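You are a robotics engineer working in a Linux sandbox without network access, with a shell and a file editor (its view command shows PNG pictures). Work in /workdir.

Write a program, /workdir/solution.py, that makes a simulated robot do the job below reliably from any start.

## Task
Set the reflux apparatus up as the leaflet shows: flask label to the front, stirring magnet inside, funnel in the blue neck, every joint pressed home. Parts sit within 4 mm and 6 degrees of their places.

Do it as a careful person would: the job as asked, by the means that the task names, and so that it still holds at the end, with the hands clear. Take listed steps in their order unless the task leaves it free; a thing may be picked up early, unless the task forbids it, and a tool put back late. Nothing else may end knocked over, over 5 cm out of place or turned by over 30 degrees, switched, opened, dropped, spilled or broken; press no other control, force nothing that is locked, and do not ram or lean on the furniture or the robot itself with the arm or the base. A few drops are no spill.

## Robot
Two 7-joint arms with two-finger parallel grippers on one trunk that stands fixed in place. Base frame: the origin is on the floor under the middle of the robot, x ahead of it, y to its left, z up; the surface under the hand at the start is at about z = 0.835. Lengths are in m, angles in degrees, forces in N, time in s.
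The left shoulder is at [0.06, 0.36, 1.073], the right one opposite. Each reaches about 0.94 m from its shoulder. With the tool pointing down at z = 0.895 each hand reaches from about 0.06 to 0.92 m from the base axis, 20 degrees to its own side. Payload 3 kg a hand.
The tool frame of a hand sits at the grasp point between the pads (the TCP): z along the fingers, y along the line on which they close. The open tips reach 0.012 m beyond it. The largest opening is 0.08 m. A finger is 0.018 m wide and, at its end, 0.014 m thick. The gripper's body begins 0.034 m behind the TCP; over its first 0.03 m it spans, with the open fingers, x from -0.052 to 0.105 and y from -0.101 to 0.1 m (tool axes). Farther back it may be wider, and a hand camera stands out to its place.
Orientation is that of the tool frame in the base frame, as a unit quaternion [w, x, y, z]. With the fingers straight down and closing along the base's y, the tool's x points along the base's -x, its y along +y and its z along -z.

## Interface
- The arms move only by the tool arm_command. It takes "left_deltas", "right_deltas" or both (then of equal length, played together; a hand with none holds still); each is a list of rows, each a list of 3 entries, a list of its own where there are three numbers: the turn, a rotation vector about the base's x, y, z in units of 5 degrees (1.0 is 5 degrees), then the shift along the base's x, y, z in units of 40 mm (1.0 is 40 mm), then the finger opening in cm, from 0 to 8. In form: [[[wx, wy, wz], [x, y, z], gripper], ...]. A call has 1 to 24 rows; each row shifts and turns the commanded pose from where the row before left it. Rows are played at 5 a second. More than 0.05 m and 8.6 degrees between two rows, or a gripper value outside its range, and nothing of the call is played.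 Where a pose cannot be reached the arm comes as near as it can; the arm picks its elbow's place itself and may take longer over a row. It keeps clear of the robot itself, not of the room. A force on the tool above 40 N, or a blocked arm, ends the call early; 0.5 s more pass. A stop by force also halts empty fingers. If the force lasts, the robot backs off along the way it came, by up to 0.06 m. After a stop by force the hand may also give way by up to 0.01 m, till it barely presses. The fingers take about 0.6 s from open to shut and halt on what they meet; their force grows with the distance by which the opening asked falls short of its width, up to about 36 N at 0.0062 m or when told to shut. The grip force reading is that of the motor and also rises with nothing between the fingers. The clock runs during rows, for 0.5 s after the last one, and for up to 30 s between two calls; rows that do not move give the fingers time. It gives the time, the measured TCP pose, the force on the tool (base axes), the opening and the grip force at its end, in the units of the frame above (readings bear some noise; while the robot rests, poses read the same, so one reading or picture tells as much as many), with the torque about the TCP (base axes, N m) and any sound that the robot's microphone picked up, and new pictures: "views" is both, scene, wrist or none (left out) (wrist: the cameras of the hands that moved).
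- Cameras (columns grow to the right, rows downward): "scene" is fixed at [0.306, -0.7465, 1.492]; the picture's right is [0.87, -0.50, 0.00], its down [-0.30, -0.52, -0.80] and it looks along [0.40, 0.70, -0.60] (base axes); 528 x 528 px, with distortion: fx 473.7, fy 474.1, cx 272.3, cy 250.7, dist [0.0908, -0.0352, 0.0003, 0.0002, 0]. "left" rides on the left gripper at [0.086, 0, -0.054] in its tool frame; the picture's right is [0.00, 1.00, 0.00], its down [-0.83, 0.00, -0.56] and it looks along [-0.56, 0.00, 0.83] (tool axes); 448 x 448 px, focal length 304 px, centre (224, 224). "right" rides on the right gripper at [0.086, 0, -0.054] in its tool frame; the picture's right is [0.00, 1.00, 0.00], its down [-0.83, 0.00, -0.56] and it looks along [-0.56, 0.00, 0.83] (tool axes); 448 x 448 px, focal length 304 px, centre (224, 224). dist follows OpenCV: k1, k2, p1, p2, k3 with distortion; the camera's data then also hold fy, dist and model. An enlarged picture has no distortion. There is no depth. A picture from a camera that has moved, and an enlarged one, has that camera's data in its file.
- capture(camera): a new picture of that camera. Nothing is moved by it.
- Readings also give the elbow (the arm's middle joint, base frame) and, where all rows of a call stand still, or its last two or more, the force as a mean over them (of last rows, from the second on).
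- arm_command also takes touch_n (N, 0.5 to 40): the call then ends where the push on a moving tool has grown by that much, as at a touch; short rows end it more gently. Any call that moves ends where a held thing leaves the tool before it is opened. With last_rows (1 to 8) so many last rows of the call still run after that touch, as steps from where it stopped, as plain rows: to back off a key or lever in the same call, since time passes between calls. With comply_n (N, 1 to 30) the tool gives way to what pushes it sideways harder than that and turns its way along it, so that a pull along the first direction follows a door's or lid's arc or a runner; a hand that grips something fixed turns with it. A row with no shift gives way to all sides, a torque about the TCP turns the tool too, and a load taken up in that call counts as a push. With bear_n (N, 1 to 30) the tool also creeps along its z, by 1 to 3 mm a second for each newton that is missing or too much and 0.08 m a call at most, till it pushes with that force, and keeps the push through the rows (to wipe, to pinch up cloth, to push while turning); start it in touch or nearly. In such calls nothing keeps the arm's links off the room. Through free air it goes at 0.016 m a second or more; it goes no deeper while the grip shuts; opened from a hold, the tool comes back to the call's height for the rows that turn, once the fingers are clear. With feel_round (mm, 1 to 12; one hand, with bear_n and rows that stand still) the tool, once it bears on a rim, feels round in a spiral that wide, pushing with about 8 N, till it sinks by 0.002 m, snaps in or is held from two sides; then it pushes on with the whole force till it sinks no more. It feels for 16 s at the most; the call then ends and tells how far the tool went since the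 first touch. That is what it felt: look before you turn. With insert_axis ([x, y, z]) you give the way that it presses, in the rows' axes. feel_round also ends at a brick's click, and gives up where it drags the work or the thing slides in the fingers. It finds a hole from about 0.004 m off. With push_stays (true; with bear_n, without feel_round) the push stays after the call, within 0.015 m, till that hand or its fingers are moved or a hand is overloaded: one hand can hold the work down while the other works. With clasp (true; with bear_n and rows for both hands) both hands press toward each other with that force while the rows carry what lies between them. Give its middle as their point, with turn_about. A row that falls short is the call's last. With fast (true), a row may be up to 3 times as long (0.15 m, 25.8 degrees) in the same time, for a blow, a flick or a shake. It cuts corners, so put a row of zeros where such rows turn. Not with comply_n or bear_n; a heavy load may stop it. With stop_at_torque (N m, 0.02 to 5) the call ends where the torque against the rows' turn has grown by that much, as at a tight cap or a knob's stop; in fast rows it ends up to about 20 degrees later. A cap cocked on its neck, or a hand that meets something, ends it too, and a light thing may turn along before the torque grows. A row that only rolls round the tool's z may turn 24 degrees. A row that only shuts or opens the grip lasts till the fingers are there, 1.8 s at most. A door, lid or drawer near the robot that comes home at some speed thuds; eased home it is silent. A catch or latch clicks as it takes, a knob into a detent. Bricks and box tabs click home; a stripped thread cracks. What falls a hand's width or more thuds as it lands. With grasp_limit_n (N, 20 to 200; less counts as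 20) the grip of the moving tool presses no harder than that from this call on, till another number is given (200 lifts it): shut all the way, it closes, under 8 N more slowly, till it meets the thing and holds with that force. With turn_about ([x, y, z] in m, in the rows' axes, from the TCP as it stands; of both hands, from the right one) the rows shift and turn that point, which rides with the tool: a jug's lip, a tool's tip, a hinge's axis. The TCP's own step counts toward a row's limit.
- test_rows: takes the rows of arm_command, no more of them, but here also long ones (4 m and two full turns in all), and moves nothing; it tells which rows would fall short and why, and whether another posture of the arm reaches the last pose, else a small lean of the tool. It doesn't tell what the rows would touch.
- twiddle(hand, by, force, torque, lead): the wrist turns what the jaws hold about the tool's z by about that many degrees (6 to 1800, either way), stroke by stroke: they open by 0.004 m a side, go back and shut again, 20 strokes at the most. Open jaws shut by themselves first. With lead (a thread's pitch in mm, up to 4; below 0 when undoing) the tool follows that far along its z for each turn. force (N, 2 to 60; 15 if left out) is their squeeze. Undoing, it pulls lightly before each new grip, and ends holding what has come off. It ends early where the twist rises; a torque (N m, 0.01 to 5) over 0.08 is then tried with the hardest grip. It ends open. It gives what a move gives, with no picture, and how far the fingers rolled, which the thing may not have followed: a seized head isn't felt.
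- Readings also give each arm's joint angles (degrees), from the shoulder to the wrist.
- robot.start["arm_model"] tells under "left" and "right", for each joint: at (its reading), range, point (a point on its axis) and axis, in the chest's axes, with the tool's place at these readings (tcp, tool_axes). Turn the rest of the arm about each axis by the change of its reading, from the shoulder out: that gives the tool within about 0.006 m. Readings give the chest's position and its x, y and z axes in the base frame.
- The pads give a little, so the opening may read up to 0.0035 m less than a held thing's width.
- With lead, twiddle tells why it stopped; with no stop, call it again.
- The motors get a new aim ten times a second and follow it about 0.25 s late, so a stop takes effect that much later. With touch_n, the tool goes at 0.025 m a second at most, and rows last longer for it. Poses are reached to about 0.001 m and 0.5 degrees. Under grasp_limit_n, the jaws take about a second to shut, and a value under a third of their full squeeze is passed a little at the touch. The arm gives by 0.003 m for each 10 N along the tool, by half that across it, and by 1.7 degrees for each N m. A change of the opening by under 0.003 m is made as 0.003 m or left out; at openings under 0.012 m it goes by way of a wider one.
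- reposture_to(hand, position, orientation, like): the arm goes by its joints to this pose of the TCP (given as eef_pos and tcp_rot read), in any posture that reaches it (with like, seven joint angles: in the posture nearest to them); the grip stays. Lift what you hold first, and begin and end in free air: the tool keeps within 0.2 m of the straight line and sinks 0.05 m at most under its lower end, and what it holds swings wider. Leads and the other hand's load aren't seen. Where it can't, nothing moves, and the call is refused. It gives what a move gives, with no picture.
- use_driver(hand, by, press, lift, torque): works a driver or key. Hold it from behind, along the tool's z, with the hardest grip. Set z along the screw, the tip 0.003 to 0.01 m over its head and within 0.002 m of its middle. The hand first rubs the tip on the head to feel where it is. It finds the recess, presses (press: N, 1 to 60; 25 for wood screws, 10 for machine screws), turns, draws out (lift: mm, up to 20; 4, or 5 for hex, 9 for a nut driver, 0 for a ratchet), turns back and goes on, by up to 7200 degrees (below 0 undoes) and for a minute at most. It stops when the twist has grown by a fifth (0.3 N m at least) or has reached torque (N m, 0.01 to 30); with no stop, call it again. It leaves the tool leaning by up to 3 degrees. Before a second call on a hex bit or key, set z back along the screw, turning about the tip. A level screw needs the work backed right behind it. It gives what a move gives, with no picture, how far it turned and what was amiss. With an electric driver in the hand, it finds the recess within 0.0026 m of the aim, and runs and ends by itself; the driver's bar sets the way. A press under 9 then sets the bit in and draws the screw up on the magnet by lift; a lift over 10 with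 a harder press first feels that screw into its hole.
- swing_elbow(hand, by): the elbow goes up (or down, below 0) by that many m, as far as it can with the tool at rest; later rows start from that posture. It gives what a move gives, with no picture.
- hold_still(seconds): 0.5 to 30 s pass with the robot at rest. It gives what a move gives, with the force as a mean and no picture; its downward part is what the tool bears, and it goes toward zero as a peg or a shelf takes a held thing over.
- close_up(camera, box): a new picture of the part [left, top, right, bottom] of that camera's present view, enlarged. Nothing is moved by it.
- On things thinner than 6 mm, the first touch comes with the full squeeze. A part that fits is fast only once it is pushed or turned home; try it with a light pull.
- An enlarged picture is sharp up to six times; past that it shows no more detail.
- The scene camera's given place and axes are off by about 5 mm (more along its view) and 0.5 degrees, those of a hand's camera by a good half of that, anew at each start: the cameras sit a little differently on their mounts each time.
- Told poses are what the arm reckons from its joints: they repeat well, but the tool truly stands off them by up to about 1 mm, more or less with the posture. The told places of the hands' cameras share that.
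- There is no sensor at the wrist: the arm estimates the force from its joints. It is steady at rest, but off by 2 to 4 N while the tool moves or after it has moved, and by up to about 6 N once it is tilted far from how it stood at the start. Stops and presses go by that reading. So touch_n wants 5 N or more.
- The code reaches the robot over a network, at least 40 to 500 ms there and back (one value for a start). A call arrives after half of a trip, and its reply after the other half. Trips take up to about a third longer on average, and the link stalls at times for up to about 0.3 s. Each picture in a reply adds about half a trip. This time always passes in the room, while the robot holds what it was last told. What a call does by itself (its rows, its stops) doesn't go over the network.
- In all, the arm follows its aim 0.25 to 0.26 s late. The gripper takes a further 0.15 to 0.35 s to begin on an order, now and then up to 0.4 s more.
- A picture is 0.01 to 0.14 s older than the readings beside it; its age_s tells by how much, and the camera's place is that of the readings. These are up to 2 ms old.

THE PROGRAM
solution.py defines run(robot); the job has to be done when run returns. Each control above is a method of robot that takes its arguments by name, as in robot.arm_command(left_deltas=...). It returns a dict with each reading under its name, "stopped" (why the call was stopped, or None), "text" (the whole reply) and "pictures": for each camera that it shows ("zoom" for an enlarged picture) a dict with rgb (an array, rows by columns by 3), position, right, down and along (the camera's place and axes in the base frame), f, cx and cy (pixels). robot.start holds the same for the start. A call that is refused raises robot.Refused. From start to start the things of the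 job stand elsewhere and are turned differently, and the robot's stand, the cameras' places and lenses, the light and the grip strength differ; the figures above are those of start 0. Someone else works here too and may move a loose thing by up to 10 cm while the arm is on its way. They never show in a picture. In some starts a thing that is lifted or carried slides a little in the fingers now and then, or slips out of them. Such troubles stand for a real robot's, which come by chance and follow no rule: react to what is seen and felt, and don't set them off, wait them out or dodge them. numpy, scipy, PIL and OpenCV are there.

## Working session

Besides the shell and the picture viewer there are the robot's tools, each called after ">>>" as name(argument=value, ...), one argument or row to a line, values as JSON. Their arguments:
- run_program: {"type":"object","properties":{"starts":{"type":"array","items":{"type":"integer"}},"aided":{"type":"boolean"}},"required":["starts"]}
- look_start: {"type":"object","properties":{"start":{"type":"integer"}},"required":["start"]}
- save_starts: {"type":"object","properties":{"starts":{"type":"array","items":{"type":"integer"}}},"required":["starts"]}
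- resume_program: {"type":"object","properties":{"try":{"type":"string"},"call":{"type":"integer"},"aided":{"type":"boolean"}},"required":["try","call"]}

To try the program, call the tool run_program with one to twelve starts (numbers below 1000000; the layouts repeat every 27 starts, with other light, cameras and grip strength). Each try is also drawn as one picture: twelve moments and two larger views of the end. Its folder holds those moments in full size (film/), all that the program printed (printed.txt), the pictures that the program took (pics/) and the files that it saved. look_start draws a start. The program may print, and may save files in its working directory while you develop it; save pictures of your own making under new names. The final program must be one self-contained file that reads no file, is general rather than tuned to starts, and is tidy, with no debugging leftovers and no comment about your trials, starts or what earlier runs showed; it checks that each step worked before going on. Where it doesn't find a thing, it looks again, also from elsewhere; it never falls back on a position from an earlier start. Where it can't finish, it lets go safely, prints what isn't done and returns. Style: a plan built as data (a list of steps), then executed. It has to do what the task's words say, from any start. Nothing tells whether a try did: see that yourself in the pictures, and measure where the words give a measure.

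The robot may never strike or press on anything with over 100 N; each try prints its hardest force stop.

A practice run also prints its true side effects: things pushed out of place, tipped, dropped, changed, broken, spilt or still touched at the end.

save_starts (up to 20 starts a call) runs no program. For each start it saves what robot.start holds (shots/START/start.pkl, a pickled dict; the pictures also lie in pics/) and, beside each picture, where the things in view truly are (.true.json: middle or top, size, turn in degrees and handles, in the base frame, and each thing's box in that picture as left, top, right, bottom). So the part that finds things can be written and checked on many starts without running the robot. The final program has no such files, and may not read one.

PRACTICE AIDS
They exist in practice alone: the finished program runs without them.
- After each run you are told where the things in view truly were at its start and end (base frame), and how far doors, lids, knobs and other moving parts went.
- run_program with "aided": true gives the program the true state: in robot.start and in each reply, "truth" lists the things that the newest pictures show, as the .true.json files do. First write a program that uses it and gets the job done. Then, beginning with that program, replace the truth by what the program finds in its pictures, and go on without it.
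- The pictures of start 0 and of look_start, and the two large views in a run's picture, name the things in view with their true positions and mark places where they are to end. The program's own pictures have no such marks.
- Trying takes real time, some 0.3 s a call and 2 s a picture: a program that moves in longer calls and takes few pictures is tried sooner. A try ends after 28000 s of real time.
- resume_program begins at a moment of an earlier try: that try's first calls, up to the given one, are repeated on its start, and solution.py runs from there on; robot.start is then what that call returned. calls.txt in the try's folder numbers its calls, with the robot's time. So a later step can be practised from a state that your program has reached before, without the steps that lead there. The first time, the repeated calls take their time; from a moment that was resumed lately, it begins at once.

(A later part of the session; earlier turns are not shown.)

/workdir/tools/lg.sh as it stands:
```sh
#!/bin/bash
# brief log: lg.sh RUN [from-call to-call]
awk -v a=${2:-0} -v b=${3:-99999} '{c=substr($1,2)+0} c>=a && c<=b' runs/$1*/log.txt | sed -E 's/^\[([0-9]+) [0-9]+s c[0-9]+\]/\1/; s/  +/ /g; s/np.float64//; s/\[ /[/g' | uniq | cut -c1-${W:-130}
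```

```bash
cd /workdir; W=130 tools/lg.sh 037_start47 150 9999 | grep -vE ' refit | search | held | gw | sunk | inserted ' | head -150
```

```text
166 host block q0.74 [0.73 0.74] [0.4 -1.2 -0.8] 0.7d
168 lined right tilt1 cost0.00 keyNone open50
185 HEARD snap
186 pressed [1] locked 1 [] tip-seat [0. 0.4 0.5] 0.4d
189 STEP dial thermometer into the block's well
189 take dial left tilt7 cost1.62 key(True, 760, 0) open32
210 put_down dial [612.2 81. 855.1]
223 take dial right tilt2 cost0.26 key(False, 33, 0) open52
267 host block q0.81 [0.86 0.81 0.73 0.72] [-0.5 0.3 0.3] 0.0d
278 host block q0.81 [0.65 0.77 0.88 0.84] [0.4 -0.4 -0.4] 0.2d
280 lined right tilt79 cost0.01 keyNone open53
291 STEP stirring magnet into the flask
291 take magnet right tilt0 cost1.05 key(False, 17, 0) open30
330 host flask q0.74 [0.81 0.64 0.75 0.55] [-0. -0.6 -0.8] 0.5d
341 host flask q0.76 [0.76 0.65 0.81 0.65] [-0. 0.4 0. ] 0.1d
352 host flask q0.75 [0.81 0.65 0.76 0.61] [0. 0.1 0.1] 0.0d
354 lined right tilt2 cost0.01 keyNone open30
361 HEARD thud
362 changed 0.066
365 STEP adaptor into the red neck
365 take adaptor right tilt0 cost0.69 key(False, 38, 0) open41
411 host flask q0.76 [0.74 0.81 0.76 0.77] [0. 0.4 0.3] 0.1d
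413 lined right tilt90 cost0.35 keyNone open40
428 HEARD snap
429 pressed [1] locked 2 [] tip-seat [0.1 0.3 0. ] 0.3d
432 STEP sleeve onto the adaptor
432 take sleeve right tilt0 cost0.26 key(False, 46, 0) open40
466 host adaptor q0.75 [0.77 0.73] [-0.4 0.4 -0.5] 0.0d
467 lined right tilt1 cost0.20 keyNone open39
478 HEARD snap
479 pressed [1] locked 3 [] tip-seat [0.3 0.5 0. ] 0.6d
482 STEP stem thermometer through the sleeve
482 take thermometer left tilt29 cost0.06 key(False, 9, 0) open26
524 host sleeve q0.72 [0.72 0.71 0.73 0.73] [-0.3 0.2 2.2] 0.0d
538 host sleeve q0.73 [0.74 0.73 0.74 0.69] [0. 0.1 0.1] 0.0d
540 lined left tilt32 cost0.00 keyNone open27
556 HEARD snap, pop
557 HEARD snap
557 pressed [1, -1, 1] locked 4 [] tip-seat [-0.1 0.5 -1. ] 0.1d
558 HEARD pop
560 !! Trouble a joint has not been heard to snap home
560 STEP funnel into the blue neck
560 take funnel right tilt1 cost0.12 key(False, 90, (345.0)) open40
603 host flask q0.74 [0.65 0.69 0.81 0.79] [0.7 -0.7 -1.6] 0.0d
619 host flask q0.72 [0.81 0.79 0.65 0.64] [0. -0. -0.] 0.0d
621 lined right tilt6 cost0.00 keyNone open41
632 HEARD snap
633 pressed [1] locked 4 [] tip-seat [1.5 0.2 0.4] 0.5d
636 !! Trouble a joint has not been heard to snap home
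636 STEP stopper into the funnel
636 take stopper right tilt2 cost0.20 key(False, 117, 0) open43
662 lined right tilt83 cost0.20 keyNone open45
666 STOP arm_command stopped in row 2 ( TOUCH {'right': [0.0, -0.6, 2.9]}
667 felt tip-seat [-3.4 5.8 25.2] 0.8d
668 felt tip-seat [-6.5 10.3 6.1] 1.8d
669 HEARD pop
669 !! Trouble the stopper does not go into the funnel
673 lined right tilt83 cost0.20 keyNone open45
677 STOP arm_command stopped in row 2 ( TOUCH {'right': [-1.0, -1.1, 1.1]}
677 HEARD snap
678 felt tip-seat [1.5 -5.9 4.7] 0.6d
679 pressed [1] locked 4 [] tip-seat [1.7 -5.9 4.7] 0.7d
682 !! Trouble a joint has not been heard to snap home
682 STEP condenser into the middle neck
682 take condenser right tilt15 cost0.37 key(False, 165, (75.0)) open40
722 host flask q0.68 [0.7 0.76 0.62 0.69] [-2.5 7. -0.1] 1.5d
733 host flask q0.73 [0.67 0.71 0.76 0.8 ] [-0. -0.1 0. ] 0.1d
735 lined right tilt75 cost0.07 keyNone open41
749 HEARD snap
755 pressed [1] locked 5 [] tip-seat [0.3 1.1 -0.5] 0.4d
758 !! Trouble a joint has not been heard to snap home
758 STEP drying tube onto the condenser
758 nudge drying tube right 2.00 23 119.0mm 0.0d
777 STOP arm_command stopped in row 2 ( TOUCH {'right': [0.1, -2.4, 2.9]}
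779 !! Trouble the drying tube is not where it was
790 nudge drying tube right 2.00 11 100.0mm 0.0d
799 STOP arm_command stopped in row 4 ( on the tool passed its limit at 40 N (the readings are from after the stop) {'right': [0.6
801 !! Trouble the drying tube is not where it was
815 nudge drying tube right 2.00 10 90.0mm 0.0d
827 take drying tube right tilt0 cost0.39 key(False, 78, 0) open40
859 host condenser q0.78 [0.83 0.8 0.76 0.71] [-0. 0.3 -0.2] 0.0d
861 lined right tilt90 cost0.00 keyNone open41
875 HEARD snap
876 pressed [1] locked 6 [] tip-seat [0.2 0. -0.4] 0.1d
879 !! Trouble a joint has not been heard to snap home
879 STEP bung into the drying tube
879 take bung left tilt0 cost0.39 key(False, 123, 0) open41
915 host drying tube q0.57 [0.57 0.57] [-1. 0.4 0.8] 0.0d
916 lined left tilt91 cost0.36 keyNone open34
927 HEARD snap, pop
928 pressed [1, -1] locked 6 [] tip-seat [0. -0.6 -0.8] 0.3d
931 press_again flask False
952 HEARD snap
953 pressed [1] locked 7 ['flask', 'condenser', 'drying tube', 'bung'] 
955 press_again condenser True
974 HEARD pop
984 pressed [-1] locked 6 ['drying tube', 'bung', 'flask', 'condenser'] 
986 press_again drying tube True
986 press_again flask False
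1003 HEARD snap
1004 pressed [1] locked 7 ['flask', 'bung', 'condenser', 'drying tube'] 
1006 press_again condenser True
1035 pressed [] locked 7 ['bung', 'drying tube', 'flask', 'condenser'] 
1037 press_again bung True
1065 pressed [] locked 7 ['drying tube', 'flask', 'condenser'] 
1067 press_again drying tube True
1067 press_again flask False
1094 pressed [] locked 7 ['flask', 'condenser'] 
1096 press_again condenser True
1096 !! Trouble a joint has not been heard to snap home
1096 STEP every joint pressed home
1096 press_again flask False
1113 pressed [] locked 7 ['flask', 'adaptor', 'sleeve', 'thermometer', 'funnel', 'stopper', 'condenser', 'drying tube', 'bung'] 
1115 press_again condenser True
1127 HEARD snap
1128 pressed [1] locked 8 ['adaptor', 'sleeve', 'thermometer', 'funnel', 'stopper', 'drying tube', 'bung'] 
1130 press_again adaptor True
1144 pressed [] locked 8 ['sleeve', 'thermometer', 'funnel', 'stopper', 'drying tube', 'bung', 'adaptor'] 
1146 press_again sleeve True
1158 HEARD pop
1162 pressed [-1] locked 7 ['thermometer', 'funnel', 'stopper', 'drying tube', 'bung', 'adaptor'] 
1164 press_again thermometer True
1164 press_again flask False
1183 pressed [] locked 7 ['flask', 'funnel', 'stopper', 'drying tube', 'bung', 'adaptor', 'thermometer', 'sleeve'] 
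1185 press_again condenser True
1211 pressed [] locked 7 ['funnel', 'stopper', 'drying tube', 'bung', 'adaptor', 'thermometer', 'sleeve'] 
1213 press_again funnel True
1236 pressed [] locked 7 ['stopper', 'drying tube', 'bung', 'adaptor', 'thermometer', 'sleeve'] 
1238 press_again stopper True
1260 pressed [] locked 7 ['drying tube', 'bung', 'adaptor', 'thermometer', 'sleeve'] 
1262 press_again drying tube True
1288 HEARD pop
1290 pressed [-1] locked 6 ['bung', 'adaptor', 'thermometer', 'sleeve'] 
1292 press_again bung True
1292 press_again flask False
1307 HEARD snap
1308 pressed [1] locked 7 ['flask', 'adaptor', 'thermometer', 'sleeve', 'bung', 'condenser', 'drying tube'] 
1310 press_again condenser True
1321 HEARD snap
1322 pressed [1] locked 8 ['adaptor', 'thermometer', 'sleeve', 'bung', 'drying tube', 'flask', 'condenser'] 
1324 press_again adaptor True
1330 HEARD pop
1341 pressed [-1] locked 7 ['thermometer', 'sleeve', 'bung', 'drying tube', 'flask', 'condenser', 'adaptor'] 
1343 press_again thermometer True
1343 press_again flask False
1362 pressed [] locked 7 ['flask', 'sleeve', 'bung', 'drying tube', 'condenser', 'adaptor', 'thermometer'] 
1364 press_again condenser True
1377 HEARD snap
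1378 pressed [1] locked 8 ['sleeve', 'bung', 'drying tube', 'adaptor', 'thermometer'] 
1380 press_again sleeve True
```

```bash
cd /workdir; W=170 tools/lg.sh 037_start47 540 560;  W=170 tools/lg.sh 037_start47 603 682; W=200 tools/lg.sh 037_start47 756 830 | grep -v ' refit '; ls runs/037_start47/ runs/037_start47/ov | head -80
```

```text
540 lined left tilt32 cost0.00 keyNone open27
543 sunk tip-seat [-0.1 -0.1 129.7] 0.2d w5.4
544 gw 40.0 tip-seat [-0.3 -0.1 89.7] 0.2d dF [2.1 0.1 0.3] F [2.2 -0.9 0.2] M [-0.14 0.34 -0.04] w5.4
545 gw 40.0 tip-seat [0.3 -0. 50.1] 0.2d dF [2. 0.6 0.1] F [2.1 -0.4 0. ] M [-0.2 0.26 0. ] w5.4
546 gw 40.0 tip-seat [-0.2 -0. 10.4] 0.2d dF [-1.8 1.3 1.1] F [-1.7 0.3 1. ] M [-0.28 0.24 -0.11] w5.4
547 gw 9.4 tip-seat [0.3 0.4 0.6] 0.1d dF [0.1 0.1 2.1] F [0.2 -0.9 2. ] M [-0.05 0.21 0.18] w5.4
547 inserted tip-seat [0.3 0.4 0.6] 0.1d
548 gw 2.0 tip-seat [0.2 -0.1 0.1] 0.2d dF [-1.4 -0.4 0.2] F [-1.3 -2. 3.8] M [-0.01 0.24 0.13] w5.4
549 gw 2.0 tip-seat [0.3 -0.3 0. ] 0.2d dF [-0.7 0.7 1.2] F [-0.6 -1.1 5.8] M [0.01 0.23 0.13] w5.4
550 gw 2.0 tip-seat [0.5 -0.8 0. ] 0.4d dF [-0.8 1.3 2.4] F [-0.8 -0.8 8.2] M [0.02 0.23 0.13] w5.4
551 gw 2.0 tip-seat [0.7 -0.9 -0. ] 0.6d dF [-1. 0.5 2.3] F [-1. -1.8 9.6] M [-0.18 0.1 0.16] w5.4
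552 gw 1.3 tip-seat [0.7 -1. -0. ] 0.7d dF [0.4 1.1 2.8] F [0.4 -1.4 10.9] M [-0.19 0.1 0.14] w5.4
553 gw 1.3 tip-seat [1. -1.1 -0.1] 0.9d dF [-0.3 0.6 4.6] F [-0.3 -2. 13.5] M [-0.22 0.11 0.13] w5.4
554 gw 1.3 tip-seat [1.2 -1.4 -0.1] 1.0d dF [-0.5 1. 4.1] F [-0.5 -1.9 14.6] M [-0.22 0.11 0.13] w5.4
555 gw 1.3 tip-seat [1.2 -1.4 -0.2] 1.0d dF [-0.6 1.3 4.7] F [-0.6 -1.8 15.8] M [-0.21 0.12 0.14] w5.4
556 HEARD snap, pop
556 gw 1.3 tip-seat [0.8 -1.4 -0.9] 0.9d dF [0.4 2.6 5.1] F [0.3 -0.6 16.9] M [-0.31 0.22 0.03] w5.4
557 HEARD snap
557 pressed [1, -1, 1] locked 4 [] tip-seat [-0.1 0.5 -1. ] 0.1d
558 HEARD pop
560 !! Trouble a joint has not been heard to snap home
560 STEP funnel into the blue neck
560 take funnel right tilt1 cost0.12 key(False, 90, (345.0)) open40
603 host flask q0.74 [0.65 0.69 0.81 0.79] [0.7 -0.7 -1.6] 0.0d
604 held funnel q0.54 tip [2.3 -0.6 -0.4] 4.8d w18.9 err[1 0 1] yaw+0
619 host flask q0.72 [0.81 0.79 0.65 0.64] [0. -0. -0.] 0.0d
620 held funnel q0.54 tip [0.2 0.1 0.2] 1.6d w18.9 err[1 0 1] yaw+2
621 lined right tilt6 cost0.00 keyNone open41
624 sunk tip-seat [0. 0.3 23.4] 0.2d w18.9
625 gw 17.4 tip-seat [0.1 0.2 6.4] 0.2d dF [-0. 0. -1.1] F [0.1 -2. 1.8] M [0.17 0.18 -0.08] w18.9
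626 gw 5.4 tip-seat [0.2 -0.1 2.1] 0.2d dF [0.8 0.9 0.1] F [0.9 -1.1 3. ] M [0.02 0.21 -0.03] w18.9
626 inserted tip-seat [0.2 -0.1 2.1] 0.2d
627 gw 2.0 tip-seat [0.3 -0.1 2. ] 0.2d dF [0.5 0.6 0.6] F [0.6 -1. 5.9] M [-0.02 0.28 -0.03] w18.9
628 gw 2.0 tip-seat [0.3 0. 1.9] 0.2d dF [0.2 0.1 2.7] F [0.3 -1.3 9.8] M [-0.02 0.31 -0.03] w18.9
629 gw 2.0 tip-seat [1. 0.3 1.8] 0.4d dF [0.5 -0.4 3.4] F [0.6 -1.4 12.8] M [-0.03 0.28 -0.02] w18.9
630 gw 1.3 tip-seat [1.7 0.7 1.6] 0.4d dF [0.4 -0.8 3.4] F [0.5 -1.5 14.6] M [-0.03 0.25 0.05] w18.6
631 gw 1.3 tip-seat [1.9 0.4 1.4] 0.5d dF [-0.5 -0.8 4.4] F [-0.4 -1.3 16.7] M [-0.02 0.13 0.05] w18.6
632 HEARD snap
632 gw 1.3 tip-seat [1.6 0.1 0.3] 0.4d dF [0.6 0.8 4.7] F [0.7 0.5 18.3] M [-0.22 0.41 0.07] w18.6
633 pressed [1] locked 4 [] tip-seat [1.5 0.2 0.4] 0.5d
636 !! Trouble a joint has not been heard to snap home
636 STEP stopper into the funnel
636 take stopper right tilt2 cost0.20 key(False, 117, 0) open43
646 refit stopper q0.84 0.6mm 1.0d err[1 0 1]
648 refit stopper q0.83 0.2mm 0.3d err[1 0 1]
650 refit stopper q0.69 0.1mm 0.5d err[1 0 1]
653 held stopper q0.42 tip [-2.9 1.3 7.9] 9.5d w22.7 err[-3 1 5]
662 lined right tilt83 cost0.20 keyNone open45
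665 sunk tip-seat [-0. -0.2 25.6] 0.4d w22.4
666 STOP arm_command stopped in row 2 ( TOUCH {'right': [0.0, -0.6, 2.9]}
666 gw 19.6 tip-seat [-0.4 0. 25.6] 0.3d dF [0.8 -0.6 -1.6] F [0. -0.6 2.9] M [0.38 0.4 0.08] w22.4
667 felt tip-seat [-3.4 5.8 25.2] 0.8d
668 STOP arm_command stopped in row 3 (nd bears again, or is held from two sides {'right': [0.4, 0.5, 2.0]}
668 felt tip-seat [-6.5 10.3 6.1] 1.8d
669 HEARD pop
669 !! Trouble the stopper does not go into the funnel
673 lined right tilt83 cost0.20 keyNone open45
676 sunk tip-seat [-0.1 0.3 26.8] 0.3d w22.4
677 STOP arm_command stopped in row 2 ( TOUCH {'right': [-1.0, -1.1, 1.1]}
677 HEARD snap
677 gw 20.8 tip-seat [0.5 0.1 25.9] 0.1d dF [-0.8 -0.9 -4.2] F [-1. -1.1 1.1] M [0.12 0.21 -0.01] w22.4
678 STOP arm_command stopped in row 3 (nd bears again, or is held from two sides {'right': [-1.2, -1.2, 2.8]}
678 felt tip-seat [1.5 -5.9 4.7] 0.6d
678 inserted tip-seat [1.5 -5.9 4.7] 0.6d
679 pressed [1] locked 4 [] tip-seat [1.7 -5.9 4.7] 0.7d
682 !! Trouble a joint has not been heard to snap home
682 STEP condenser into the middle neck
682 take condenser right tilt15 cost0.37 key(False, 165, (75.0)) open40
758 !! Trouble a joint has not been heard to snap home
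758 STEP drying tube onto the condenser
758 nudge drying tube right 2.00 23 119.0mm 0.0d
777 STOP arm_command stopped in row 2 ( TOUCH {'right': [0.1, -2.4, 2.9]}
779 !! Trouble the drying tube is not where it was
790 search drying tube 3 q0.64 m0.58 [674.7 -487.2 847.9] [0.07 -1. -0. ] -0 err[1 0 1]
790 nudge drying tube right 2.00 11 100.0mm 0.0d
799 STOP arm_command stopped in row 4 ( on the tool passed its limit at 40 N (the readings are from after the stop) {'right': [0.6, -1.0, 3.4]}
801 !! Trouble the drying tube is not where it was
815 search drying tube 3 q0.64 m0.54 [676.9 -497.5 848. ] [0.07 -1. -0. ] 1 err[1 0 1]
815 nudge drying tube right 2.00 10 90.0mm 0.0d
827 take drying tube right tilt0 cost0.39 key(False, 78, 0) open40
runs/037_start47/:
calls.txt
ck_0.pkl
ck_1096.pkl
ck_132.pkl
ck_189.pkl
ck_2012.pkl
ck_291.pkl
ck_365.pkl
ck_432.pkl
ck_482.pkl
ck_560.pkl
ck_636.pkl
ck_682.pkl
ck_75.pkl
ck_758.pkl
ck_879.pkl
dump
film
film.png
log.txt
ov
pics
printed.txt
rec.pkl
search_39.pkl
search_56.pkl
search_75.pkl
search_790.pkl
search_815.pkl
solution.py
sub_117.pkl
sub_132.pkl
sub_189.pkl
sub_210.pkl
sub_223.pkl
sub_291.pkl
sub_365.pkl
sub_432.pkl
sub_482.pkl
sub_560.pkl
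sub_636.pkl
sub_669.pkl
sub_682.pkl
sub_75.pkl
sub_758.pkl
sub_790.pkl
sub_815.pkl
sub_827.pkl
sub_86.pkl
sub_879.pkl
sub_98.pkl

runs/037_start47/ov:
0039_refit_condenser_0.83.jpg
0039_refit_flask_0.47.jpg
0039_refit_flask_0.51.jpg
0039_refit_flask_0.52.jpg
0039_refit_flask_0.54.jpg
0039_refit_flask_0.72.jpg
0080_refit_bung_0.86.jpg
0082_refit_bung_0.85.jpg
0084_refit_bung_0.67.jpg
0098_refit_bung_0.77.jpg
0107_refit_block_0.67.jpg
0109_refit_block_0.74.jpg
0117_refit_block_0.80.jpg
0123_refit_block_0.73.jpg
0125_refit_block_0.66.jpg
0132_refit_block_0.76.jpg
0137_refit_flask_0.34.jpg
0137_refit_flask_0.36.jpg
0137_refit_flask_0.37.jpg
0137_refit_flask_0.38.jpg
0137_refit_flask_0.63.jpg
0137_refit_flask_0.64.jpg
0139_refit_flask_0.35.jpg
0139_refit_flask_0.37.jpg
0139_refit_flask_0.38.jpg
0139_refit_flask_0.39.jpg
```

```bash
cd /workdir; sed -n '770,803p' runs/037_start47/calls.txt | cut -c1-250; cat tools/dry.py | head -80; cat src/g_plan.py
```

```text
770 1184.3 s arm_command
771 1186.7 s arm_command
772 1187.5 s arm_command
773 1189.7 s arm_command
774 1192.3 s arm_command
775 1195.3 s arm_command
776 1197.9 s arm_command
777 1199.0 s arm_command
778 1201.3 s arm_command
779 1201.4 s close_up
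780 1203.9 s arm_command
781 1205.8 s reposture_to
782 1206.6 s arm_command
783 1206.8 s capture
784 1209.0 s reposture_to
785 1209.8 s arm_command
786 1209.9 s capture
787 1211.4 s reposture_to
788 1212.7 s reposture_to
789 1213.5 s arm_command
790 1213.6 s capture
791 1227.3 s arm_command
792 1229.5 s reposture_to
793 1231.5 s reposture_to
794 1232.3 s arm_command
795 1232.4 s close_up
796 1233.8 s arm_command
797 1236.2 s arm_command
798 1237.0 s arm_command
799 1238.6 s arm_command
800 1240.9 s arm_command
801 1241.0 s close_up
802 1243.5 s arm_command
803 1245.6 s reposture_to
# dry.py [-q] CASE... : kinematic dry run. CASE = gN (ground truth 0-11), rN (random), or runs/…/ck.pkl
__name__='x'
exec(open('/workdir/tools/det.py').read())
import traceback
FAST='-f' in sys.argv
def hd(h): return '%s%.0f/%.1f%s'%(h.hand[0],angle_between(h.tool[:3,2],-EZ),h.cost,'S' if h.key and h.key[0] else '')
class _R:
    class Refused(Exception): pass
    start=pickle.load(open('/workdir/shots/0/start.pkl','rb'))
OUT=[]
def say(*a): OUT.append(' '.join(map(str,a)))
class FakeRig(Rig):
    fake=0.02
    def setq(self,hand,q):
        T=self.arms[hand].pose(q);self.readings[hand+'_joint angles']=q;self.readings[hand+'_eef_pos']=T[:3,3];self.readings[hand+'_tcp_rot']=np.roll(Rotation.from_matrix(T[:3,:3]).as_quat(),1)
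    def move(self,hand,goal,step=.02,rest=0,gently=0,**k):
        a=self.aim[hand];d,an=separation(a,goal);q=self.joints(hand);bad=False
        for s in np.linspace(0,1,2+int(d/.04+an/15))[1:]:
            q,st=self.arms[hand].follow(q,blend(a,goal,s));bad|=not np.isfinite(st)
        if bad: say('!limit')
        self.setq(hand,q);self.aim[hand]=goal;return {'stopped':None}
    def grip(self,hand,opening,**k):
        self.jaws[hand]=float(np.clip(opening,0,OPEN));self.readings[hand+'_grip_width']=self.fake if k else self.jaws[hand];return self.width(hand)
    def travel(self,hand,path,goal): self.setq(hand,path[-1]);self.aim[hand]=self.tool(hand)
    def look(self,*a,**k): return None
class Dry(Job):
    def confirm(self,*a,**k): return []
    def fit_held(self,v): return 1
    def find_lost(self): self.lost=set()
    def observe(self,name,stations,mouth):
        for tool,q in stations: self.barred.append(q);self.go(OTHER[self.held.hand],tool,q);self.barred.pop()
        self.seen=True;return True
    def line_up(self,name):
        if not self.held: self.fetch(name)
        if FAST: 
            ways=self.ways_to(seat_in(self.world,name),PARTS[name].dip+GATE)
            if ways: self.go(self.held.hand,shifted(ways[0].tool,ways[0].rise*EZ),ways[0].q);say('>'+hd(ways[0]));return ways[0]
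        self.seen=False;h=super().line_up(name);say('>'+hd(h)+('' if self.seen else ' !BLIND'));return h
    def take(self,name,hold): self.rig.fake=hold.width-2*MM;say('take',name[:4],hd(hold));super().take(name,hold)
    def put_down(self,*a): say('put');super().put_down(*a)
    def nudge(self,name,s): say('nudge',name[:4],'%.1f'%s.worth,'%.0fmm%.0fd'%tuple(np.multiply(separation(s.tools[0],s.tools[-1]),(1e3,1))));super().nudge(name,s)
    def drag(self,name,s):
        self.rig.fake=.02
        if s: say('drag%s%.0f'%(s.hand[0],angle_between(s.tools[0][:3,2],-EZ)),'%.0fmm%.0fd'%tuple(np.multiply(separation(s.tools[0],s.tools[-1]),(1e3,1))))
        super().drag(name,s)
    def insert(self,hold): self.rig.move(hold.hand,hold.tool);self.rig.clicks+=[1]*(self.held.name not in UNLOCKED);return np.zeros(3)
changed_share=lambda a,b:1
def _ti(self,*a): Exception.__init__(self,*a);say('!'+type(self).__name__,str(self)[:44])
Trouble.__init__=_ti
def random_world(seed):
    rng=np.random.default_rng(seed);room=np.array([.625+rng.choice([-.05,0,0,.05]),-.29-rng.choice([0,0,.05,.1,.15,.2]),TABLE])
    W=World({n:(sh,frame(p=room)) for n,sh in FURNITURE.items()})
    W.things['leaflet']=(LEAFLET,frame(turn(EZ,rng.uniform(-7,7)),room+(rng.uniform(.34,.41),rng.uniform(.04,.18),0)))
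    small=(-.06,.24,-.12,.38)
    box={'block':(-.016,.32,.23,.49),'flask':(.015,.12,.4,.52),'dial':(-.04,.28,.2,.69),'funnel':(-.05,.15,-.04,.2),'condenser':(-.06,.23,-.12,.36)}
    W.put('thermometer',frame(p=room+(.151,.591,.003)))
    for n in ('block','flask','sleeve','magnet','funnel','condenser','dial','drying tube','adaptor','stopper','bung'):
        P=PARTS[n];x0,x1,y0,y1=box.get(n,small);stand=rng.random()
        if n in('stopper','bung','adaptor') and rng.random()<.15: x1=.3
        for _ in range(999):
            R=turn(EZ,rng.uniform(0,360));xy=np.array([rng.uniform(x0,x1),rng.uniform(y0,y1)]);z=0
            if n=='block' and rng.random()<.7: xy=np.array([rng.uniform(0,.19),rng.uniform(.23,.32)])
            if n=='block' or (n=='flask' and stand<.3): pass
            elif n=='sleeve' and stand<.9: xy=np.array([rng.uniform(-.013,.013),rng.uniform(-.09,-.01)]);z=.028
            elif n=='magnet':
                R=R@turn(EY,90);xy=np.array([0,-.099]) if stand<.65 else np.array([rng.uniform(-.011,.011),rng.uniform(-.12,.035)]);z=.028
                if stand<.65: R=turn(EY,90)
            elif n=='funnel' and stand<.4: W.put(n,frame(turn(EZ,180),room+(.11,.08,.0125)));break
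            elif n=='condenser' and stand<.12: pass
            else: R=R@turn(EY,P.lying[0])@turn(EZ,rng.uniform(0,360) if n=='flask' else rng.choice([90,-90])+180*(n=='x'))
            T=frame(R,room+(*xy,0)-(R@(P.shape.middle*EZ))*(1,1,0));sk=apply(T,P.shape.skin(.004));T=shifted(T,(TABLE+z-sk[:,2].min())*EZ);sk=apply(T,P.shape.skin(.004))
            if W.without('counter',*['racks']*(z>0)).clearance(sk)>.001 and on_counter(W,apply(T,P.shape.middle),.02): W.put(n,T);break
        else: return random_world(seed+10000)
    return W
def case(c):
    j=Dry(_R());j.rig.__class__=FakeRig;k=1
    for h in HANDS:
        q,s=j.rig.arms[h].postures(PARK[h][None],1);j.rig.setq(h,q[0,0]);j.rig.aim[h]=PARK[h]
    if c[0]=='g':
        W,G=gtworld(int(c[1:]))


# ---------------------------------------------------------------- planning

SLIM, WIDE = 8 * MM, 20 * MM
HOVER = 0.07
RIM_OPENING = 0.045
TRUNK = {"trunk": (Shape().box((-200, -200, 0), (200, 200, 1600), NOTHING), np.eye(4))}

# One way to hold a part at a pose. key is the same for grasps that the part's symmetry makes alike;
# away leads from the tool's pose to where the open hand comes from, and rise to where the part is free.
Hold = collections.namedtuple("Hold", "cost hand key grasp width opening tool q away rise")
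Grasps = collections.namedtuple("Grasps", "frames widths costs keys")
Stroke = collections.namedtuple("Stroke", "worth hand tools q")


def round_grasps(name, grips, pitches):
    """For each grasp across a part's axis: the tool's frame at a point of the part, that point, the width and a cost.

    A thin stem may also be pinched askew; it turns as the pads close.
    """
    for (point, radius), pitch, flip, skew in itertools.product(grips, pitches, (0, 180), (0, 20, -20, 40, -40)):
        lever = norm(point - PARTS[name].shape.middle) * (name != "thermometer")
        if (pitch or not flip) and (skew == 0 or radius < 3 * MM):
            yield (frame(turn(EX, skew) @ turn(EY, pitch) @ DOWN @ turn(EZ, flip)), point,
                   2 * radius + 28 * MM * np.tan(np.radians(abs(skew))),
                   2.0 * lever + 0.3 * (np.hypot(*point[:2]) > 0) + 0.002 * pitch + 0.01 * abs(skew))


def end_grasps(name):
    """The same for the grasps from end to end of a short part, and of the dial's head by its faces."""
    part = PARTS[name]
    low, high = (82 * MM, 94 * MM) if name == "dial" else np.array(part.shape.bounds)[:, 2]
    for flip, aside, pitch in itertools.product((90, -90), (0, 3.5, -3.5, 6, -6), part.lying) if high - low < 0.06 else ():
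        offset = frame(p=np.multiply((aside, 0, -12 * (name == "dial")), MM))
        yield (frame(turn(EY, pitch) @ DOWN @ turn(EZ, flip)) @ offset, (low + high) / 2 * EZ,
               high - low + 0.25 * abs(90 - pitch) * MM, 0.5 + 0.06 * abs(aside))


@functools.cache
def grasps_of(name, spare=False):
    """The tool frames, in a part's own axes, in which the pads hold it and nothing else of the hand touches it.

    The spare ones are for moving a part that is hard to get at; it cannot be put in its place with them.
    """
    part, rows, rolls = PARTS[name], [], np.arange(0.0, 360, 7.5 if spare else 15)
    if spare:
        kinds = [*round_grasps(name, part.grips, (120, 135)), *round_grasps(name, part.spare, range(50, 151, 20)),
                 *end_grasps(name)]
    else:
        kinds = round_grasps(name, part.grips, range(60, 121, 15) if name == "magnet" else range(0, 106, 15))
    for kind, ((tool, point, width, cost), depth) in enumerate(itertools.product(kinds, (0, 3.5, 6.5))):
        if depth == 0 or (depth < 6 or not spare) and (width < 0.028 or name == "dial"):
            rows += [(frame(turn(EZ, roll), point) @ backed(tool, PAD + depth * MM), width,
                      cost + (0.04 if width > 0.008 else 0.1) * depth, (spare, kind, roll if part.period == 360 else 0))
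                     for roll in rolls]
    frames, widths, costs, keys = zip(*rows)
    frames, widths, costs = np.array(frames), np.array(widths), np.array(costs)
    fits = np.flatnonzero(World().plus(name, np.eye(4)).hand_gap(frames, widths + 3 * MM, MM) > 0.4 * MM)
    return Grasps(frames[fits], widths[fits], costs[fits], [keys[k] for k in fits])


def squeezed(grasp):
    """The grasp that comes about when the closing pads have turned the part's axis into their plane."""
    closing = grasp[:3, 1]
    if abs(closing[2]) > 0.9:
        return grasp
    level = unit(closing * (1, 1, 0))
    R = turn(cross(closing, level) + 1e-12, angle_between(closing, level))
    return turned_about(grasp, R, apply(grasp, 1.5 * PAD * EZ))


def upright_roll(name, T):
    """A pose of a part that may be held at any roll, rolled so that its x axis points upward."""
    return T if PARTS[name].period == 360 else frame(axes_from(T[:3, 2], EZ), T[:3, 3])


def resting_turns(name, T):
    """The orientations, but for their heading, in which a part that is at a pose may be left on the counter.

    A small one that stands on its head may be left aslant, to roll onto its side.
    """
    lying = axes_from(turn(EY, PARTS[name].lying[-1]) @ EZ, EZ)
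    aslant = bool(T[2, 2] < -0.7) and name in ("stopper", "adaptor")
    roll = angle_about(T[:3, 2], axes_from(T[:3, 2], EZ)[:, 0], T[:3, 0])
    if name in ("funnel", "condenser"):
        rolls = [np.sign(roll) * np.clip(abs(roll), 75, 105)] if abs(T[2, 2]) < 0.35 else [90, -90]
    else:
        rolls = [{"stopper": 22.5, "flask": roll}.get(name, 0)]
    return np.array([*(lying @ turn(EZ, rolls)), *[np.eye(3)] * (name in ("flask", "sleeve")),
                     *[turn(EY, 25) @ lying] * aslant])


def carried(name, before, after):
    """The least motion that takes a part from one pose to another that looks the same as the second."""
    if PARTS[name].period == 360:
        return after @ inverse(before)
    middle = PARTS[name].shape.middle * EZ
    R = turn(cross(before[:3, 2], after[:3, 2]) + 1e-12, angle_between(before[:3, 2], after[:3, 2]))
    return frame(R, apply(after, middle) - R @ apply(before, middle))


def corners(tools):
    """Of a series of poses, the first, the last and those at which the way changes."""
    steps = inverse(tools[:-1]) @ tools[1:]
    return tools[np.r_[True, abs(steps[1:] - steps[:-1]).max((1, 2)) > 0.005, True]]


def chosen(grasps, keys):
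    picked = [k for k, key in enumerate(grasps.keys) if key in keys]
    return Grasps(*(column[picked] for column in grasps[:3]), [grasps.keys[k] for k in picked])


def only(grasp, width):
    return Grasps(grasp[None], np.array([width]), np.zeros(1), [None])


def as_held(name, grasp, width):
    """A grasp that the hand has; all round the part's axis, unless the part has a front."""
    frames = frame(turn(EZ, np.arange(0, 360, 360 if PARTS[name].period == 360 else 10))) @ grasp
    return Grasps(frames, np.full(len(frames), width), np.zeros(len(frames)), [None] * len(frames))


def cheapest_first(holds, surcharges):
    return sorted((hold._replace(cost=hold.cost + extra) for hold, extra in zip(holds, surcharges)), key=lambda hold: hold.cost)


def best_pair(first, second):
    """The cheapest two holds, one of each list, that are the same grasp of the same hand."""
    best = {(hold.hand, hold.key): hold for hold in reversed(second)}
    pairs = [(hold, best[hold.hand, hold.key]) for hold in first if (hold.hand, hold.key) in best]
    return min(pairs, key=lambda pair: pair[0].cost + pair[1].cost, default=None)


class Planner:
    """Grasps, viewpoints and routes that keep the arms clear of what is known."""

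    def __init__(self, arms):
        self.arms = arms
        self.rng = np.random.default_rng(2)

    def arm_gap(self, hand, q, world):
        centres, radii = self.arms[hand].balls(q)
        return world.clearance(centres, radii, 0.04)

    def postures(self, hand, world, tools, offsets=(), least=8 * MM):
        """The easiest posture for each pose from which the tool can also move by each offset, and its cost."""
        arm = self.arms[hand]
        q, cost = arm.postures(tools, 4)
        for offset in (None, *offsets):
            n, k = np.nonzero(np.isfinite(cost))
            there, strain = q[n, k], 0
            if offset is not None:
                there, strain = arm.follow(there, shifted(tools[n], np.broadcast_to(offset, (len(tools), 3))[n]))
            gap = self.arm_gap(hand, there, world)
            cost[n, k] += np.where(gap > least, 0.4 * strain + 0.3 * ramp(gap, 0.04, 0.008), np.inf)
        best = cost.argmin(1)
        return q[np.arange(len(q)), best], cost.min(1)

    def holds(self, name, T, grasps, world, rise, hands=HANDS, least=1.2 * MM):
        """The ways to hold a part at a pose and to raise it from there, the cheapest first."""
        world = world.without(name)
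        above, tools = world.without("counter"), T @ grasps.frames
        k = np.flatnonzero((tools[:, 2, 2] < 0.3) & (tools[:, 2, 3] > TABLE) & ((tools @ MOUNT)[:, 2, 3] > TABLE + 0.03))
        low = np.zeros(len(tools))
        low[k] = world.only("counter").hand_gap(tools[k], grasps.widths[k] + WIDE, 4 * MM)
        k = k[low[k] > least]
        gap = np.full(len(k), 0.012)
        for height in np.linspace(0, rise, 2 + int(rise / 0.035)):
            gap = np.minimum(gap, above.hand_gap(shifted(tools[k], height * EZ), grasps.widths[k] + SLIM, 0.012))
            k, gap = k[gap > least], gap[gap > least]
        away, opening = np.zeros((len(k), 3)), np.zeros(len(k))
        for (margin, room), upward in itertools.product(((WIDE, 3 * MM), (SLIM, least)), (False, True)):
            todo = np.flatnonzero(opening == 0)
            way = HOVER * (np.tile(EZ, (len(k), 1)) if upward else -tools[k, :3, 2])
< truncated lines 290-325 >
...None
        for tools, worth in series:
            clear = world.hand_gap(np.r_[[backed(tools[0], HOVER), backed(tools[0], HOVER / 2)], tools], opening, 4 * MM)
            tools = tools[:max(0, np.r_[clear > 2 * MM, False].argmin() - 2)]
            for hand in HANDS if len(tools) > 1 else ():
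                (q,), (cost,) = self.postures(hand, world, tools[:1], [-HOVER * tools[0, :3, 2]])
                there = q
                for count, tool in enumerate(tools[1:] if np.isfinite(cost) else (), 2):
                    there, strain = self.arms[hand].follow(there, tool)
                    if strain > 0.8 or self.arm_gap(hand, there, world) < 8 * MM:
                        break
                    cost = max(cost, strain)
                    if best is None or worth[count - 1] - 0.3 * cost > best.worth:
                        best = Stroke(worth[count - 1] - 0.3 * cost, hand, tools[:count], q)
        return best

    def slides(self, name, T, world):
        """Ways to slide a lying part along its axis and to turn it that end where there is room to take it.

        Each is a series of level frames at the part's thickest place; the shortest come first.
        """
        part, others = PARTS[name], world.without(name, "counter")
        point, radius = max(part.grips, key=lambda grip: (grip[1], -norm(grip[0] - part.shape.middle)))
        start = frame(turn(EZ, heading(T[:3, 2])), apply(T, point))
        skin = part.shape.skin(0.006)
        body = apply(inverse(start) @ T, skin[::1 + len(skin) // 150])
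        least = min(others.clearance(apply(start, body)) - 1.5 * MM, 0.0)
        steps = np.array([frame(p=0.01 * EX), frame(p=-0.01 * EX), frame(turn(EZ, 15)), frame(turn(EZ, -15))])
        takes = frame(turn(EZ, [0, 180]) @ DOWN, 7 * MM * EZ)
        paths, seen = [[start]], set()
        for _ in range(26):
            ends = (np.array([path[-1] for path in paths])[:, None] @ steps).reshape(-1, 4, 4)
            fresh = []
            for k, end in enumerate(ends):
                cell = (*np.rint((end[:2, 3] - start[:2, 3]) / 0.009), round(heading(end[:3, 0] @ start[:3, :3]) / 15) % 24)
                if cell not in seen and on_counter(world, end[:3, 3], min(0.04, edge_gap(world, start[:3, 3]) - MM)):
                    seen.add(cell)
                    fresh.append(k)
            fresh = np.array(fresh, int)
            fresh = fresh[others.clearance(apply(ends[fresh], body), cap=2 * MM) > least]
            if len(fresh) == 0:
                return
            paths = [paths[k // 4] + [ends[k]] for k in fresh]
            room = others.hand_gap((ends[fresh, None] @ takes).reshape(-1, 4, 4), 2 * radius + WIDE, 6 * MM)
            roomy = (room.reshape(-1, 2).max(1) > 5 * MM) & (ends[fresh, 0, 3] < max(0.82, start[0, 3] + 0.04))
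            yield from (shifted(np.array(path), (TABLE + 2 * radius - start[2, 3]) * EZ)
                        for path, fine in zip(paths, roomy) if fine)

    def nudge(self, name, T, world):
        """A stroke of the shut fingertips, pressed on a lying part, that brings it toward a roomier place."""
        best, spins = None, turn(EZ, [90, -90, 60, -60, 120, -120, 30, -30, 150, -150, 0, 180]) @ DOWN
        paths = (path for path in itertools.islice(self.slides(name, T, world), 0, 150, 3)
                 if self.picks(name, path[-1] @ inverse(path[0]) @ T, world))
        paths = list(itertools.islice(paths, 8))
        asides = frame(p=np.vstack([np.zeros(3), turn(EZ, np.arange(0, 360, 45)) @ EX * 3.5 * MM]))
        for lean, path in itertools.product((0, 12, 24), paths):
            path = path @ asides[world.without(name, "counter").clearance((path[0] @ asides)[:, None, :3, 3], cap=0.014).argmax()]
            worth = np.linspace(0, 1, len(path)) + (np.arange(len(path)) == len(path) - 1) - 0.01 * lean
            series = [(backed(frame(turn(EY, -lean) @ path[:, :3, :3] @ spin, path[:, :3, 3]), TIP), worth - 0.03 * (k // 2))
                      for k, spin in enumerate(spins)]
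            stroke = self.stroke(series, world.without(name), 0)
            if stroke and (best is None or stroke.worth > best.worth):
                best = stroke
            if best and best.worth > 1.2:
                break
        return best

    def haul(self, start, goal, world):
        """A stroke that takes the block by its rim toward a pose; where it is far, the hand leans forward."""
        def left(T):
            return np.dot(separation(T, goal), (10, 1 / 60))
        others, ways, best = world.without("block"), [], None
        skin = PARTS["block"].shape.skin(0.012)
        for end in (goal, frame(start[:3, :3], goal[:3, 3]), blend(frame(start[:3, :3], goal[:3, 3]), goal, 0.3)):
            poses = np.array([blend(start, end, share) for share in np.linspace(0, 1, 2 + int(8 * left(start)))])
            gaps = others.without("counter").clearance(apply(poses, skin))
            ways.append(poses[:np.r_[gaps > min(gaps[0] - 2 * MM, 2 * MM), False].argmin()])
        for lean, step in ((0, 90), (15, 30), (28, 30), (40, 30)):
            tools = start @ frame(turn(EZ, np.arange(0, 360, step)))[:, None] @ frame(turn(EZ, [90, -90]) @ DOWN, (0.056, 0, 0.033))
            rims = inverse(start) @ frame(turn(EY, -lean) @ tools[..., :3, :3], tools[..., :3, 3]).reshape(-1, 4, 4)
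            rims = rims[World().plus("block", np.eye(4)).hand_gap(rims, RIM_OPENING) > 1.5 * MM]
            stroke = self.stroke([(poses @ rim, [left(start) - left(T) + (left(T) < 0.01) for T in poses])
                                  for poses in ways for rim in rims], others, RIM_OPENING)
            if stroke and stroke.worth > (best.worth if best else 0):
                best = stroke
            if best and best.worth > 0.3:
                break
        return best

    def spots(self, name, T, world, hands):
        """Poses in which to put a part down on the counter with room around it, the handiest first."""
        part, room = PARTS[name], world.pose("racks")[:3, 3]
        turns = (turn(EZ, np.arange(0, 360, 30))[:, None] @ resting_turns(name, T)).reshape(-1, 3, 3)
        skin = part.shape.skin(0.008)
        heights = room[2] - (turns @ part.shape.skin(0.003).T)[:, 2].min(1)
        places = room[:2] + grid(-0.04, 0.33, -0.17, 0.7, 0.025)
        reach = np.min([norm(places - self.arms[hand].shoulder[:2]) for hand in hands], 0)
        others = world.without(name, "counter")
        free = others.clearance(np.c_[places, np.full(len(places), TABLE + 0.012)][:, None], cap=0.05) > 0.025
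        places, reach = places[free & (reach < 0.87)], reach[free & (reach < 0.87)]
        origins = np.c_[-(turns @ (part.shape.middle * EZ))[:, :2], heights]
        poses = frame(turns, np.c_[places, np.zeros(len(places))][:, None] + origins).reshape(-1, 4, 4)
        points = apply(poses, skin[::1 + len(skin) // 120])
        gap = others.clearance(points, cap=0.06)
        inside = edge_gap(world, points).min(1)
        middles = apply(poses, part.shape.middle)
        cost = (ramp(gap, 0.06, 0.012) + ramp(inside, 0.06, 0.02) + 1.5 * ramp(reach, 0.68, 0.87).repeat(len(turns))
                + 0.1 * self.rng.random(len(poses)))
        uses, picked = collections.Counter(), []
        for k in np.argsort(cost):
            if gap[k] > 0.012 and inside[k] > 0.02 and uses[k % len(turns)] < 6 and all(
                    norm(middles[k] - middles[j]) > 0.06 for j in picked if (j - k) % len(turns) == 0):
                uses[k % len(turns)] += 1
                picked.append(k)
        return [(poses[k], cost[k]) for k in picked]

    def relay(self, name, T, picks, seats, world, future, zones):
        """A hold and a spot to put the part down at, from where it can best go on to one of the seats in the future."""
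        def alike(holds):
            return chosen(grasps_of(name, holds[0].key[0]), {hold.key for hold in holds})
        best, found = (np.inf, None, None), 0
        hands = {hold.hand for hold in picks}
        for pose, cost in self.spots(name, T, world.joined(zones), hands) if picks else ():
            if cost > best[0] or found >= 5:
                break
            first = best_pair(picks, self.holds(name, shifted(pose, 1.5 * MM * EZ), alike(picks), world, 0.05, hands))
            if first:
                second = seats and best_pair(self.picks(name, pose, future, alike(seats)), seats)
                found += bool(second)
                cost += sum(hold.cost for hold in (*first, *(second or ())))
                if not second:
                    cost += 8 + min([12, *(hold.cost for hold in self.picks(name, pose, future))])
                best = min(best, (cost, first[0], pose), key=lambda option: option[0])
        return best

    def viewpoints(self, hand, points, world, screens, distances, elevations):
        """Tool poses from which the hand's camera sees the points: costs, bearings, poses and postures."""
        target, cameras, bearings, costs = np.mean(points, 0), [], [], []
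        for bearing, elevation in itertools.product(range(0, 360, 15), elevations):
            R = turn(EZ, bearing) @ turn(EY, elevation) @ axes_from(EX, -EY)
            eye = target - distances[0] * R[:, 2]
            unseen = np.mean(first_hits(screens, eye, unit(points - eye)) < norm(points - eye) - 4 * MM)
            behind = target + R[:, 2] * (target[2] - TABLE) / -R[2, 2]
            glare = elevation < 10 or not on_counter(world, behind) or np.min(first_hits(
                [world.things[name] for name in ("leaflet", "balance", "racks")], target, R[None, :, 2])) < 9
            if unseen < 0.5:
                for distance, roll in itertools.product(distances, (0, 45, -45, 90, -90, 135, -135, 180)):
                    cameras.append(frame(R @ turn(EZ, roll), target - distance * R[:, 2]))
                    bearings.append(bearing)
                    costs.append(4 * unseen + 0.5 * glare + 2 * (distance - distances[0]))
        tools = np.reshape(cameras, (-1, 4, 4)) @ inverse(MOUNT)
        gap = world.joined(TRUNK).hand_gap(tools, 0.08)
        k = np.flatnonzero(gap > 0.018)
        q, strain = self.postures(hand, world, tools[k])
        fine = np.isfinite(strain)
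        return (np.array(costs)[k] + strain)[fine], np.array(bearings)[k][fine], tools[k][fine], q[fine]

    def view_sets(self, hand, q_now, points, world, screens, pointer, barred):
        """Pairs of viewpoints that look from well apart, the best first.

        pointer: None, or one more point that each of them should see, with the things that may hide it;
        barred: a list, which may grow meanwhile, of postures to which there is no way.
        """
        costs, bearings, tools, q = self.viewpoints(hand, points, world, screens, (0.24, 0.31), (5, 20, 35, 50))
        if pointer and len(tools):
            costs = costs + 0.8 * hidden(pointer[1], pointer[0], (tools @ MOUNT)[:, :3, 3])
        k = np.argsort(costs + 0.002 * abs(q - q_now).max(1))[:400]
        costs, bearings, tools, q = costs[k], bearings[k], tools[k], q[k]
        apart = abs(np.sin(np.radians(bearings[:, None] - bearings)))
        total = (costs[:, None] + costs + 2.5 * (1 - apart) + 0.004 * abs(q[:, None] - q).max(2)
                 + 0.002 * abs(q - q_now).max(1)[:, None] + np.where(apart < 0.45, np.inf, 0))
        for _ in range(12):
            for posture in barred:
                near = abs(q - posture).max(1) < 35
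                total[near], total[:, near] = np.inf, np.inf
            if not np.isfinite(total).any():
                return
            i, j = np.unravel_index(total.argmin(), total.shape)
            yield [(tools[i], q[i]), (tools[j], q[j])]
            total[np.ix_(abs(q - q[i]).max(1) < 40, abs(q - q[j]).max(1) < 40)] = np.inf

    def route(self, hand, start, goal, world, opening, load=None):
        """Postures that lead from one posture to another, with the load (points in tool axes) kept low."""
        arm = self.arms[hand]
        point = np.zeros(3) if load is None else load.mean(0)
        ends = apply(arm.pose(np.array([start, goal])), point)
        s = np.linspace(0, 1, int(np.clip(abs(goal - start).max() / 4 + norm(ends[1] - ends[0]) / 0.02, 8, 70)))
        arch = np.minimum(np.sin(np.pi * s) * 1.8, 1)[:, None]
        eased = (s * s * (3 - 2 * s))[:, None]

        def gaps(q):
            tools = arm.pose(q)
            gap = np.minimum(world.hand_gap(tools, opening), self.arm_gap(hand, q, world.without("trunk")))
            return gap if load is None else np.minimum(gap, world.clearance(apply(tools, load), cap=0.02))

        first, last = gaps(np.array([start, goal])) - 2.5 * MM
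        if last < -4 * MM:
            return None
        brink = min(edge_gap(world, ends).min(), 0.03) - 5 * MM if load is not None else -np.inf
        best = (-np.inf, None)
        bulges = [(0, 0, lift) for lift in (0, 0.03, 0.06, 0.1)]
        bulges += [(-back, side, lift) for lift in (0, 0.05, 0.1, 0.16, 0.24) for back in (0, 0.08, 0.16)
                   for side in (0, 0.08 * SIDE[hand], -0.08 * SIDE[hand]) if back or side or lift > 0.1]
        for k, bulge in enumerate(bulges + list(self.rng.uniform((-0.25, -0.2, 0), (0.05, 0.2, 0.3), (80, 3)))):
            swing = self.rng.standard_normal(7) * (0, 0, 20, 0, 35, 25, 35) * (k >= len(bulges))
            share = eased if k else s[:, None]
            q = start + (goal - start) * share + np.sin(np.pi * s)[:, None] * swing
            q = arm.nudge(q, point, ends[0] + (ends[1] - ends[0]) * share + arch * bulge)
            q[0], q[-1] = start, goal
            track = apply(arm.pose(q), point)
            if abs(np.diff(q, axis=0)).max() > 20 or (k < 60 and edge_gap(world, track).min() < brink):
                continue
            run = np.r_[0, np.cumsum(norm(np.diff(track, axis=0)))]
            need = np.minimum(0.017, np.minimum(first + 0.15 * run, last + 0.15 * (run[-1] - run)))
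            spare = (gaps(q) - need).min()
            if spare >= 0:
                return q
            best = max(best, (spare, q), key=lambda option: option[0])
        return best[1] if best[0] > -6 * MM else None


def first_hits(things, eye, rays):
    """The distance along each ray to the first of the placed shapes."""
    return np.min([shape.cast(apply(inverse(T), eye), rays @ T[:3, :3])[0] for shape, T in things]
                  + [np.full(len(rays), 9.0)], 0)


def hidden(things, point, eyes):
    """Whether one of the placed shapes lies between a point and each of the eyes."""
    return first_hits(things, point, unit(eyes - point)) < norm(eyes - point)


def edge_gap(world, point):
    """How far a point lies within the counter's edges."""
    x, y = np.moveaxis(point[..., :2] - world.pose("racks")[:2, 3], -1, 0)
    return np.min([x - COUNTER_FRONT, 0.5 - x, y - COUNTER_END, 1.2 - y], 0)


def on_counter(world, point, margin=0.0):
    return edge_gap(world, point) > margin
```

```bash
cd /workdir; sed -n '80,140p' tools/dry.py; sed -n '653,663p' runs/037_start47/calls.txt | tr '\n' ';'; echo; cd /workdir; for s in 42 43 44 45 46 47 48 49 50 51 52 53; do awk -v s=$s '/ host /{h=1} / lined /{ if(!h) print s, $0; h=0}' runs/037_start$s/log.txt | cut -c1-100; done
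```

```text
        W,G=gtworld(int(c[1:]))
        for n,T in G.items(): W.put(n,T)
    elif c[0]=='r' and c[1].isdigit(): W=random_world(int(c[1:]))
    else:
        d=pickle.load(open(glob.glob('/workdir/runs/'+c)[0],'rb'));k=d['k'];j.tower=d['tower'];j.rig.clicks=[1]*sum(n not in UNLOCKED for n in j.tower)
        W=World({n:(PARTS[n].shape if n in PARTS else FURNITURE.get(n,LEAFLET),T) for n,T in d['poses'].items()})
    j.world=W;return j,k
def dry(c):
    j,k=case(c);del OUT[:];t0=time.time();res='OK'
    for step in PLAN[k:]:
        say('|');last=len(OUT)
        pickle.dump(dict(k=PLAN.index(step),tower=j.tower,poses={n:T for n,(s,T) in j.world.things.items()}),open('/workdir/runs/dry/%s_%d.pkl'%(c.replace('/','_'),PLAN.index(step)),'wb'))
        try: tr=j.attempt(step._replace(tries=min(step.tries,3)));tr and not isinstance(tr,Trouble) and say("BUG",repr(tr))
        except Exception: tr=True;say(' / '.join(l.strip()[-70:] for l in traceback.format_exc().splitlines() if l.strip()[0] not in '~^')[-260:])
        if tr: res='FAIL at %s'%step.part;break
        if len(OUT)==last+2 and not any('!' in o for o in OUT[last:]): OUT[last:]=[OUT[last][5:]+OUT[last+1]]
    print(c,res,'%.0fs'%(time.time()-t0),' '.join(OUT),flush=True)
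os.makedirs('/workdir/runs/dry',exist_ok=True)
if sys.argv[0].endswith('dry.py'):
    for c in sys.argv[1:]:
        if c[0]!='-': dry(c)
def exact(c):
    j,k=case(c);d=pickle.load(open(glob.glob('/workdir/runs/'+c)[0],'rb'))
    j.rig.readings.update(d['readings']);j.rig.aim,j.rig.jaws=d['aim'],d['jaws'];j.held=d['held'] and Held(*d['held']);j.site=d.get('site');j.source=d.get('source') and Hold(*d['source'])
    return j,k
653 995.3 s close_up;654 997.0 s reposture_to;655 998.2 s reposture_to;656 1000.4 s reposture_to;657 1002.5 s reposture_to;658 1003.7 s reposture_to;659 1004.6 s reposture_to;660 1005.4 s arm_command;661 1006.8 s arm_command;662 1009.1 s arm_command;663 1010.1 s arm_command;
45 [931 1408s c399]  lined right tilt75 cost0.42 keyNone open34
47 [662 1009s c293]  lined right tilt83 cost0.20 keyNone open45
47 [673 1044s c294]  lined right tilt83 cost0.20 keyNone open45
49 [123 269s c146]  lined left tilt62 cost0.03 keyNone open52
52 [685 1166s c317]  lined right tilt75 cost0.22 keyNone open45
52 [864 1442s c365]  lined right tilt75 cost0.43 keyNone open35
```

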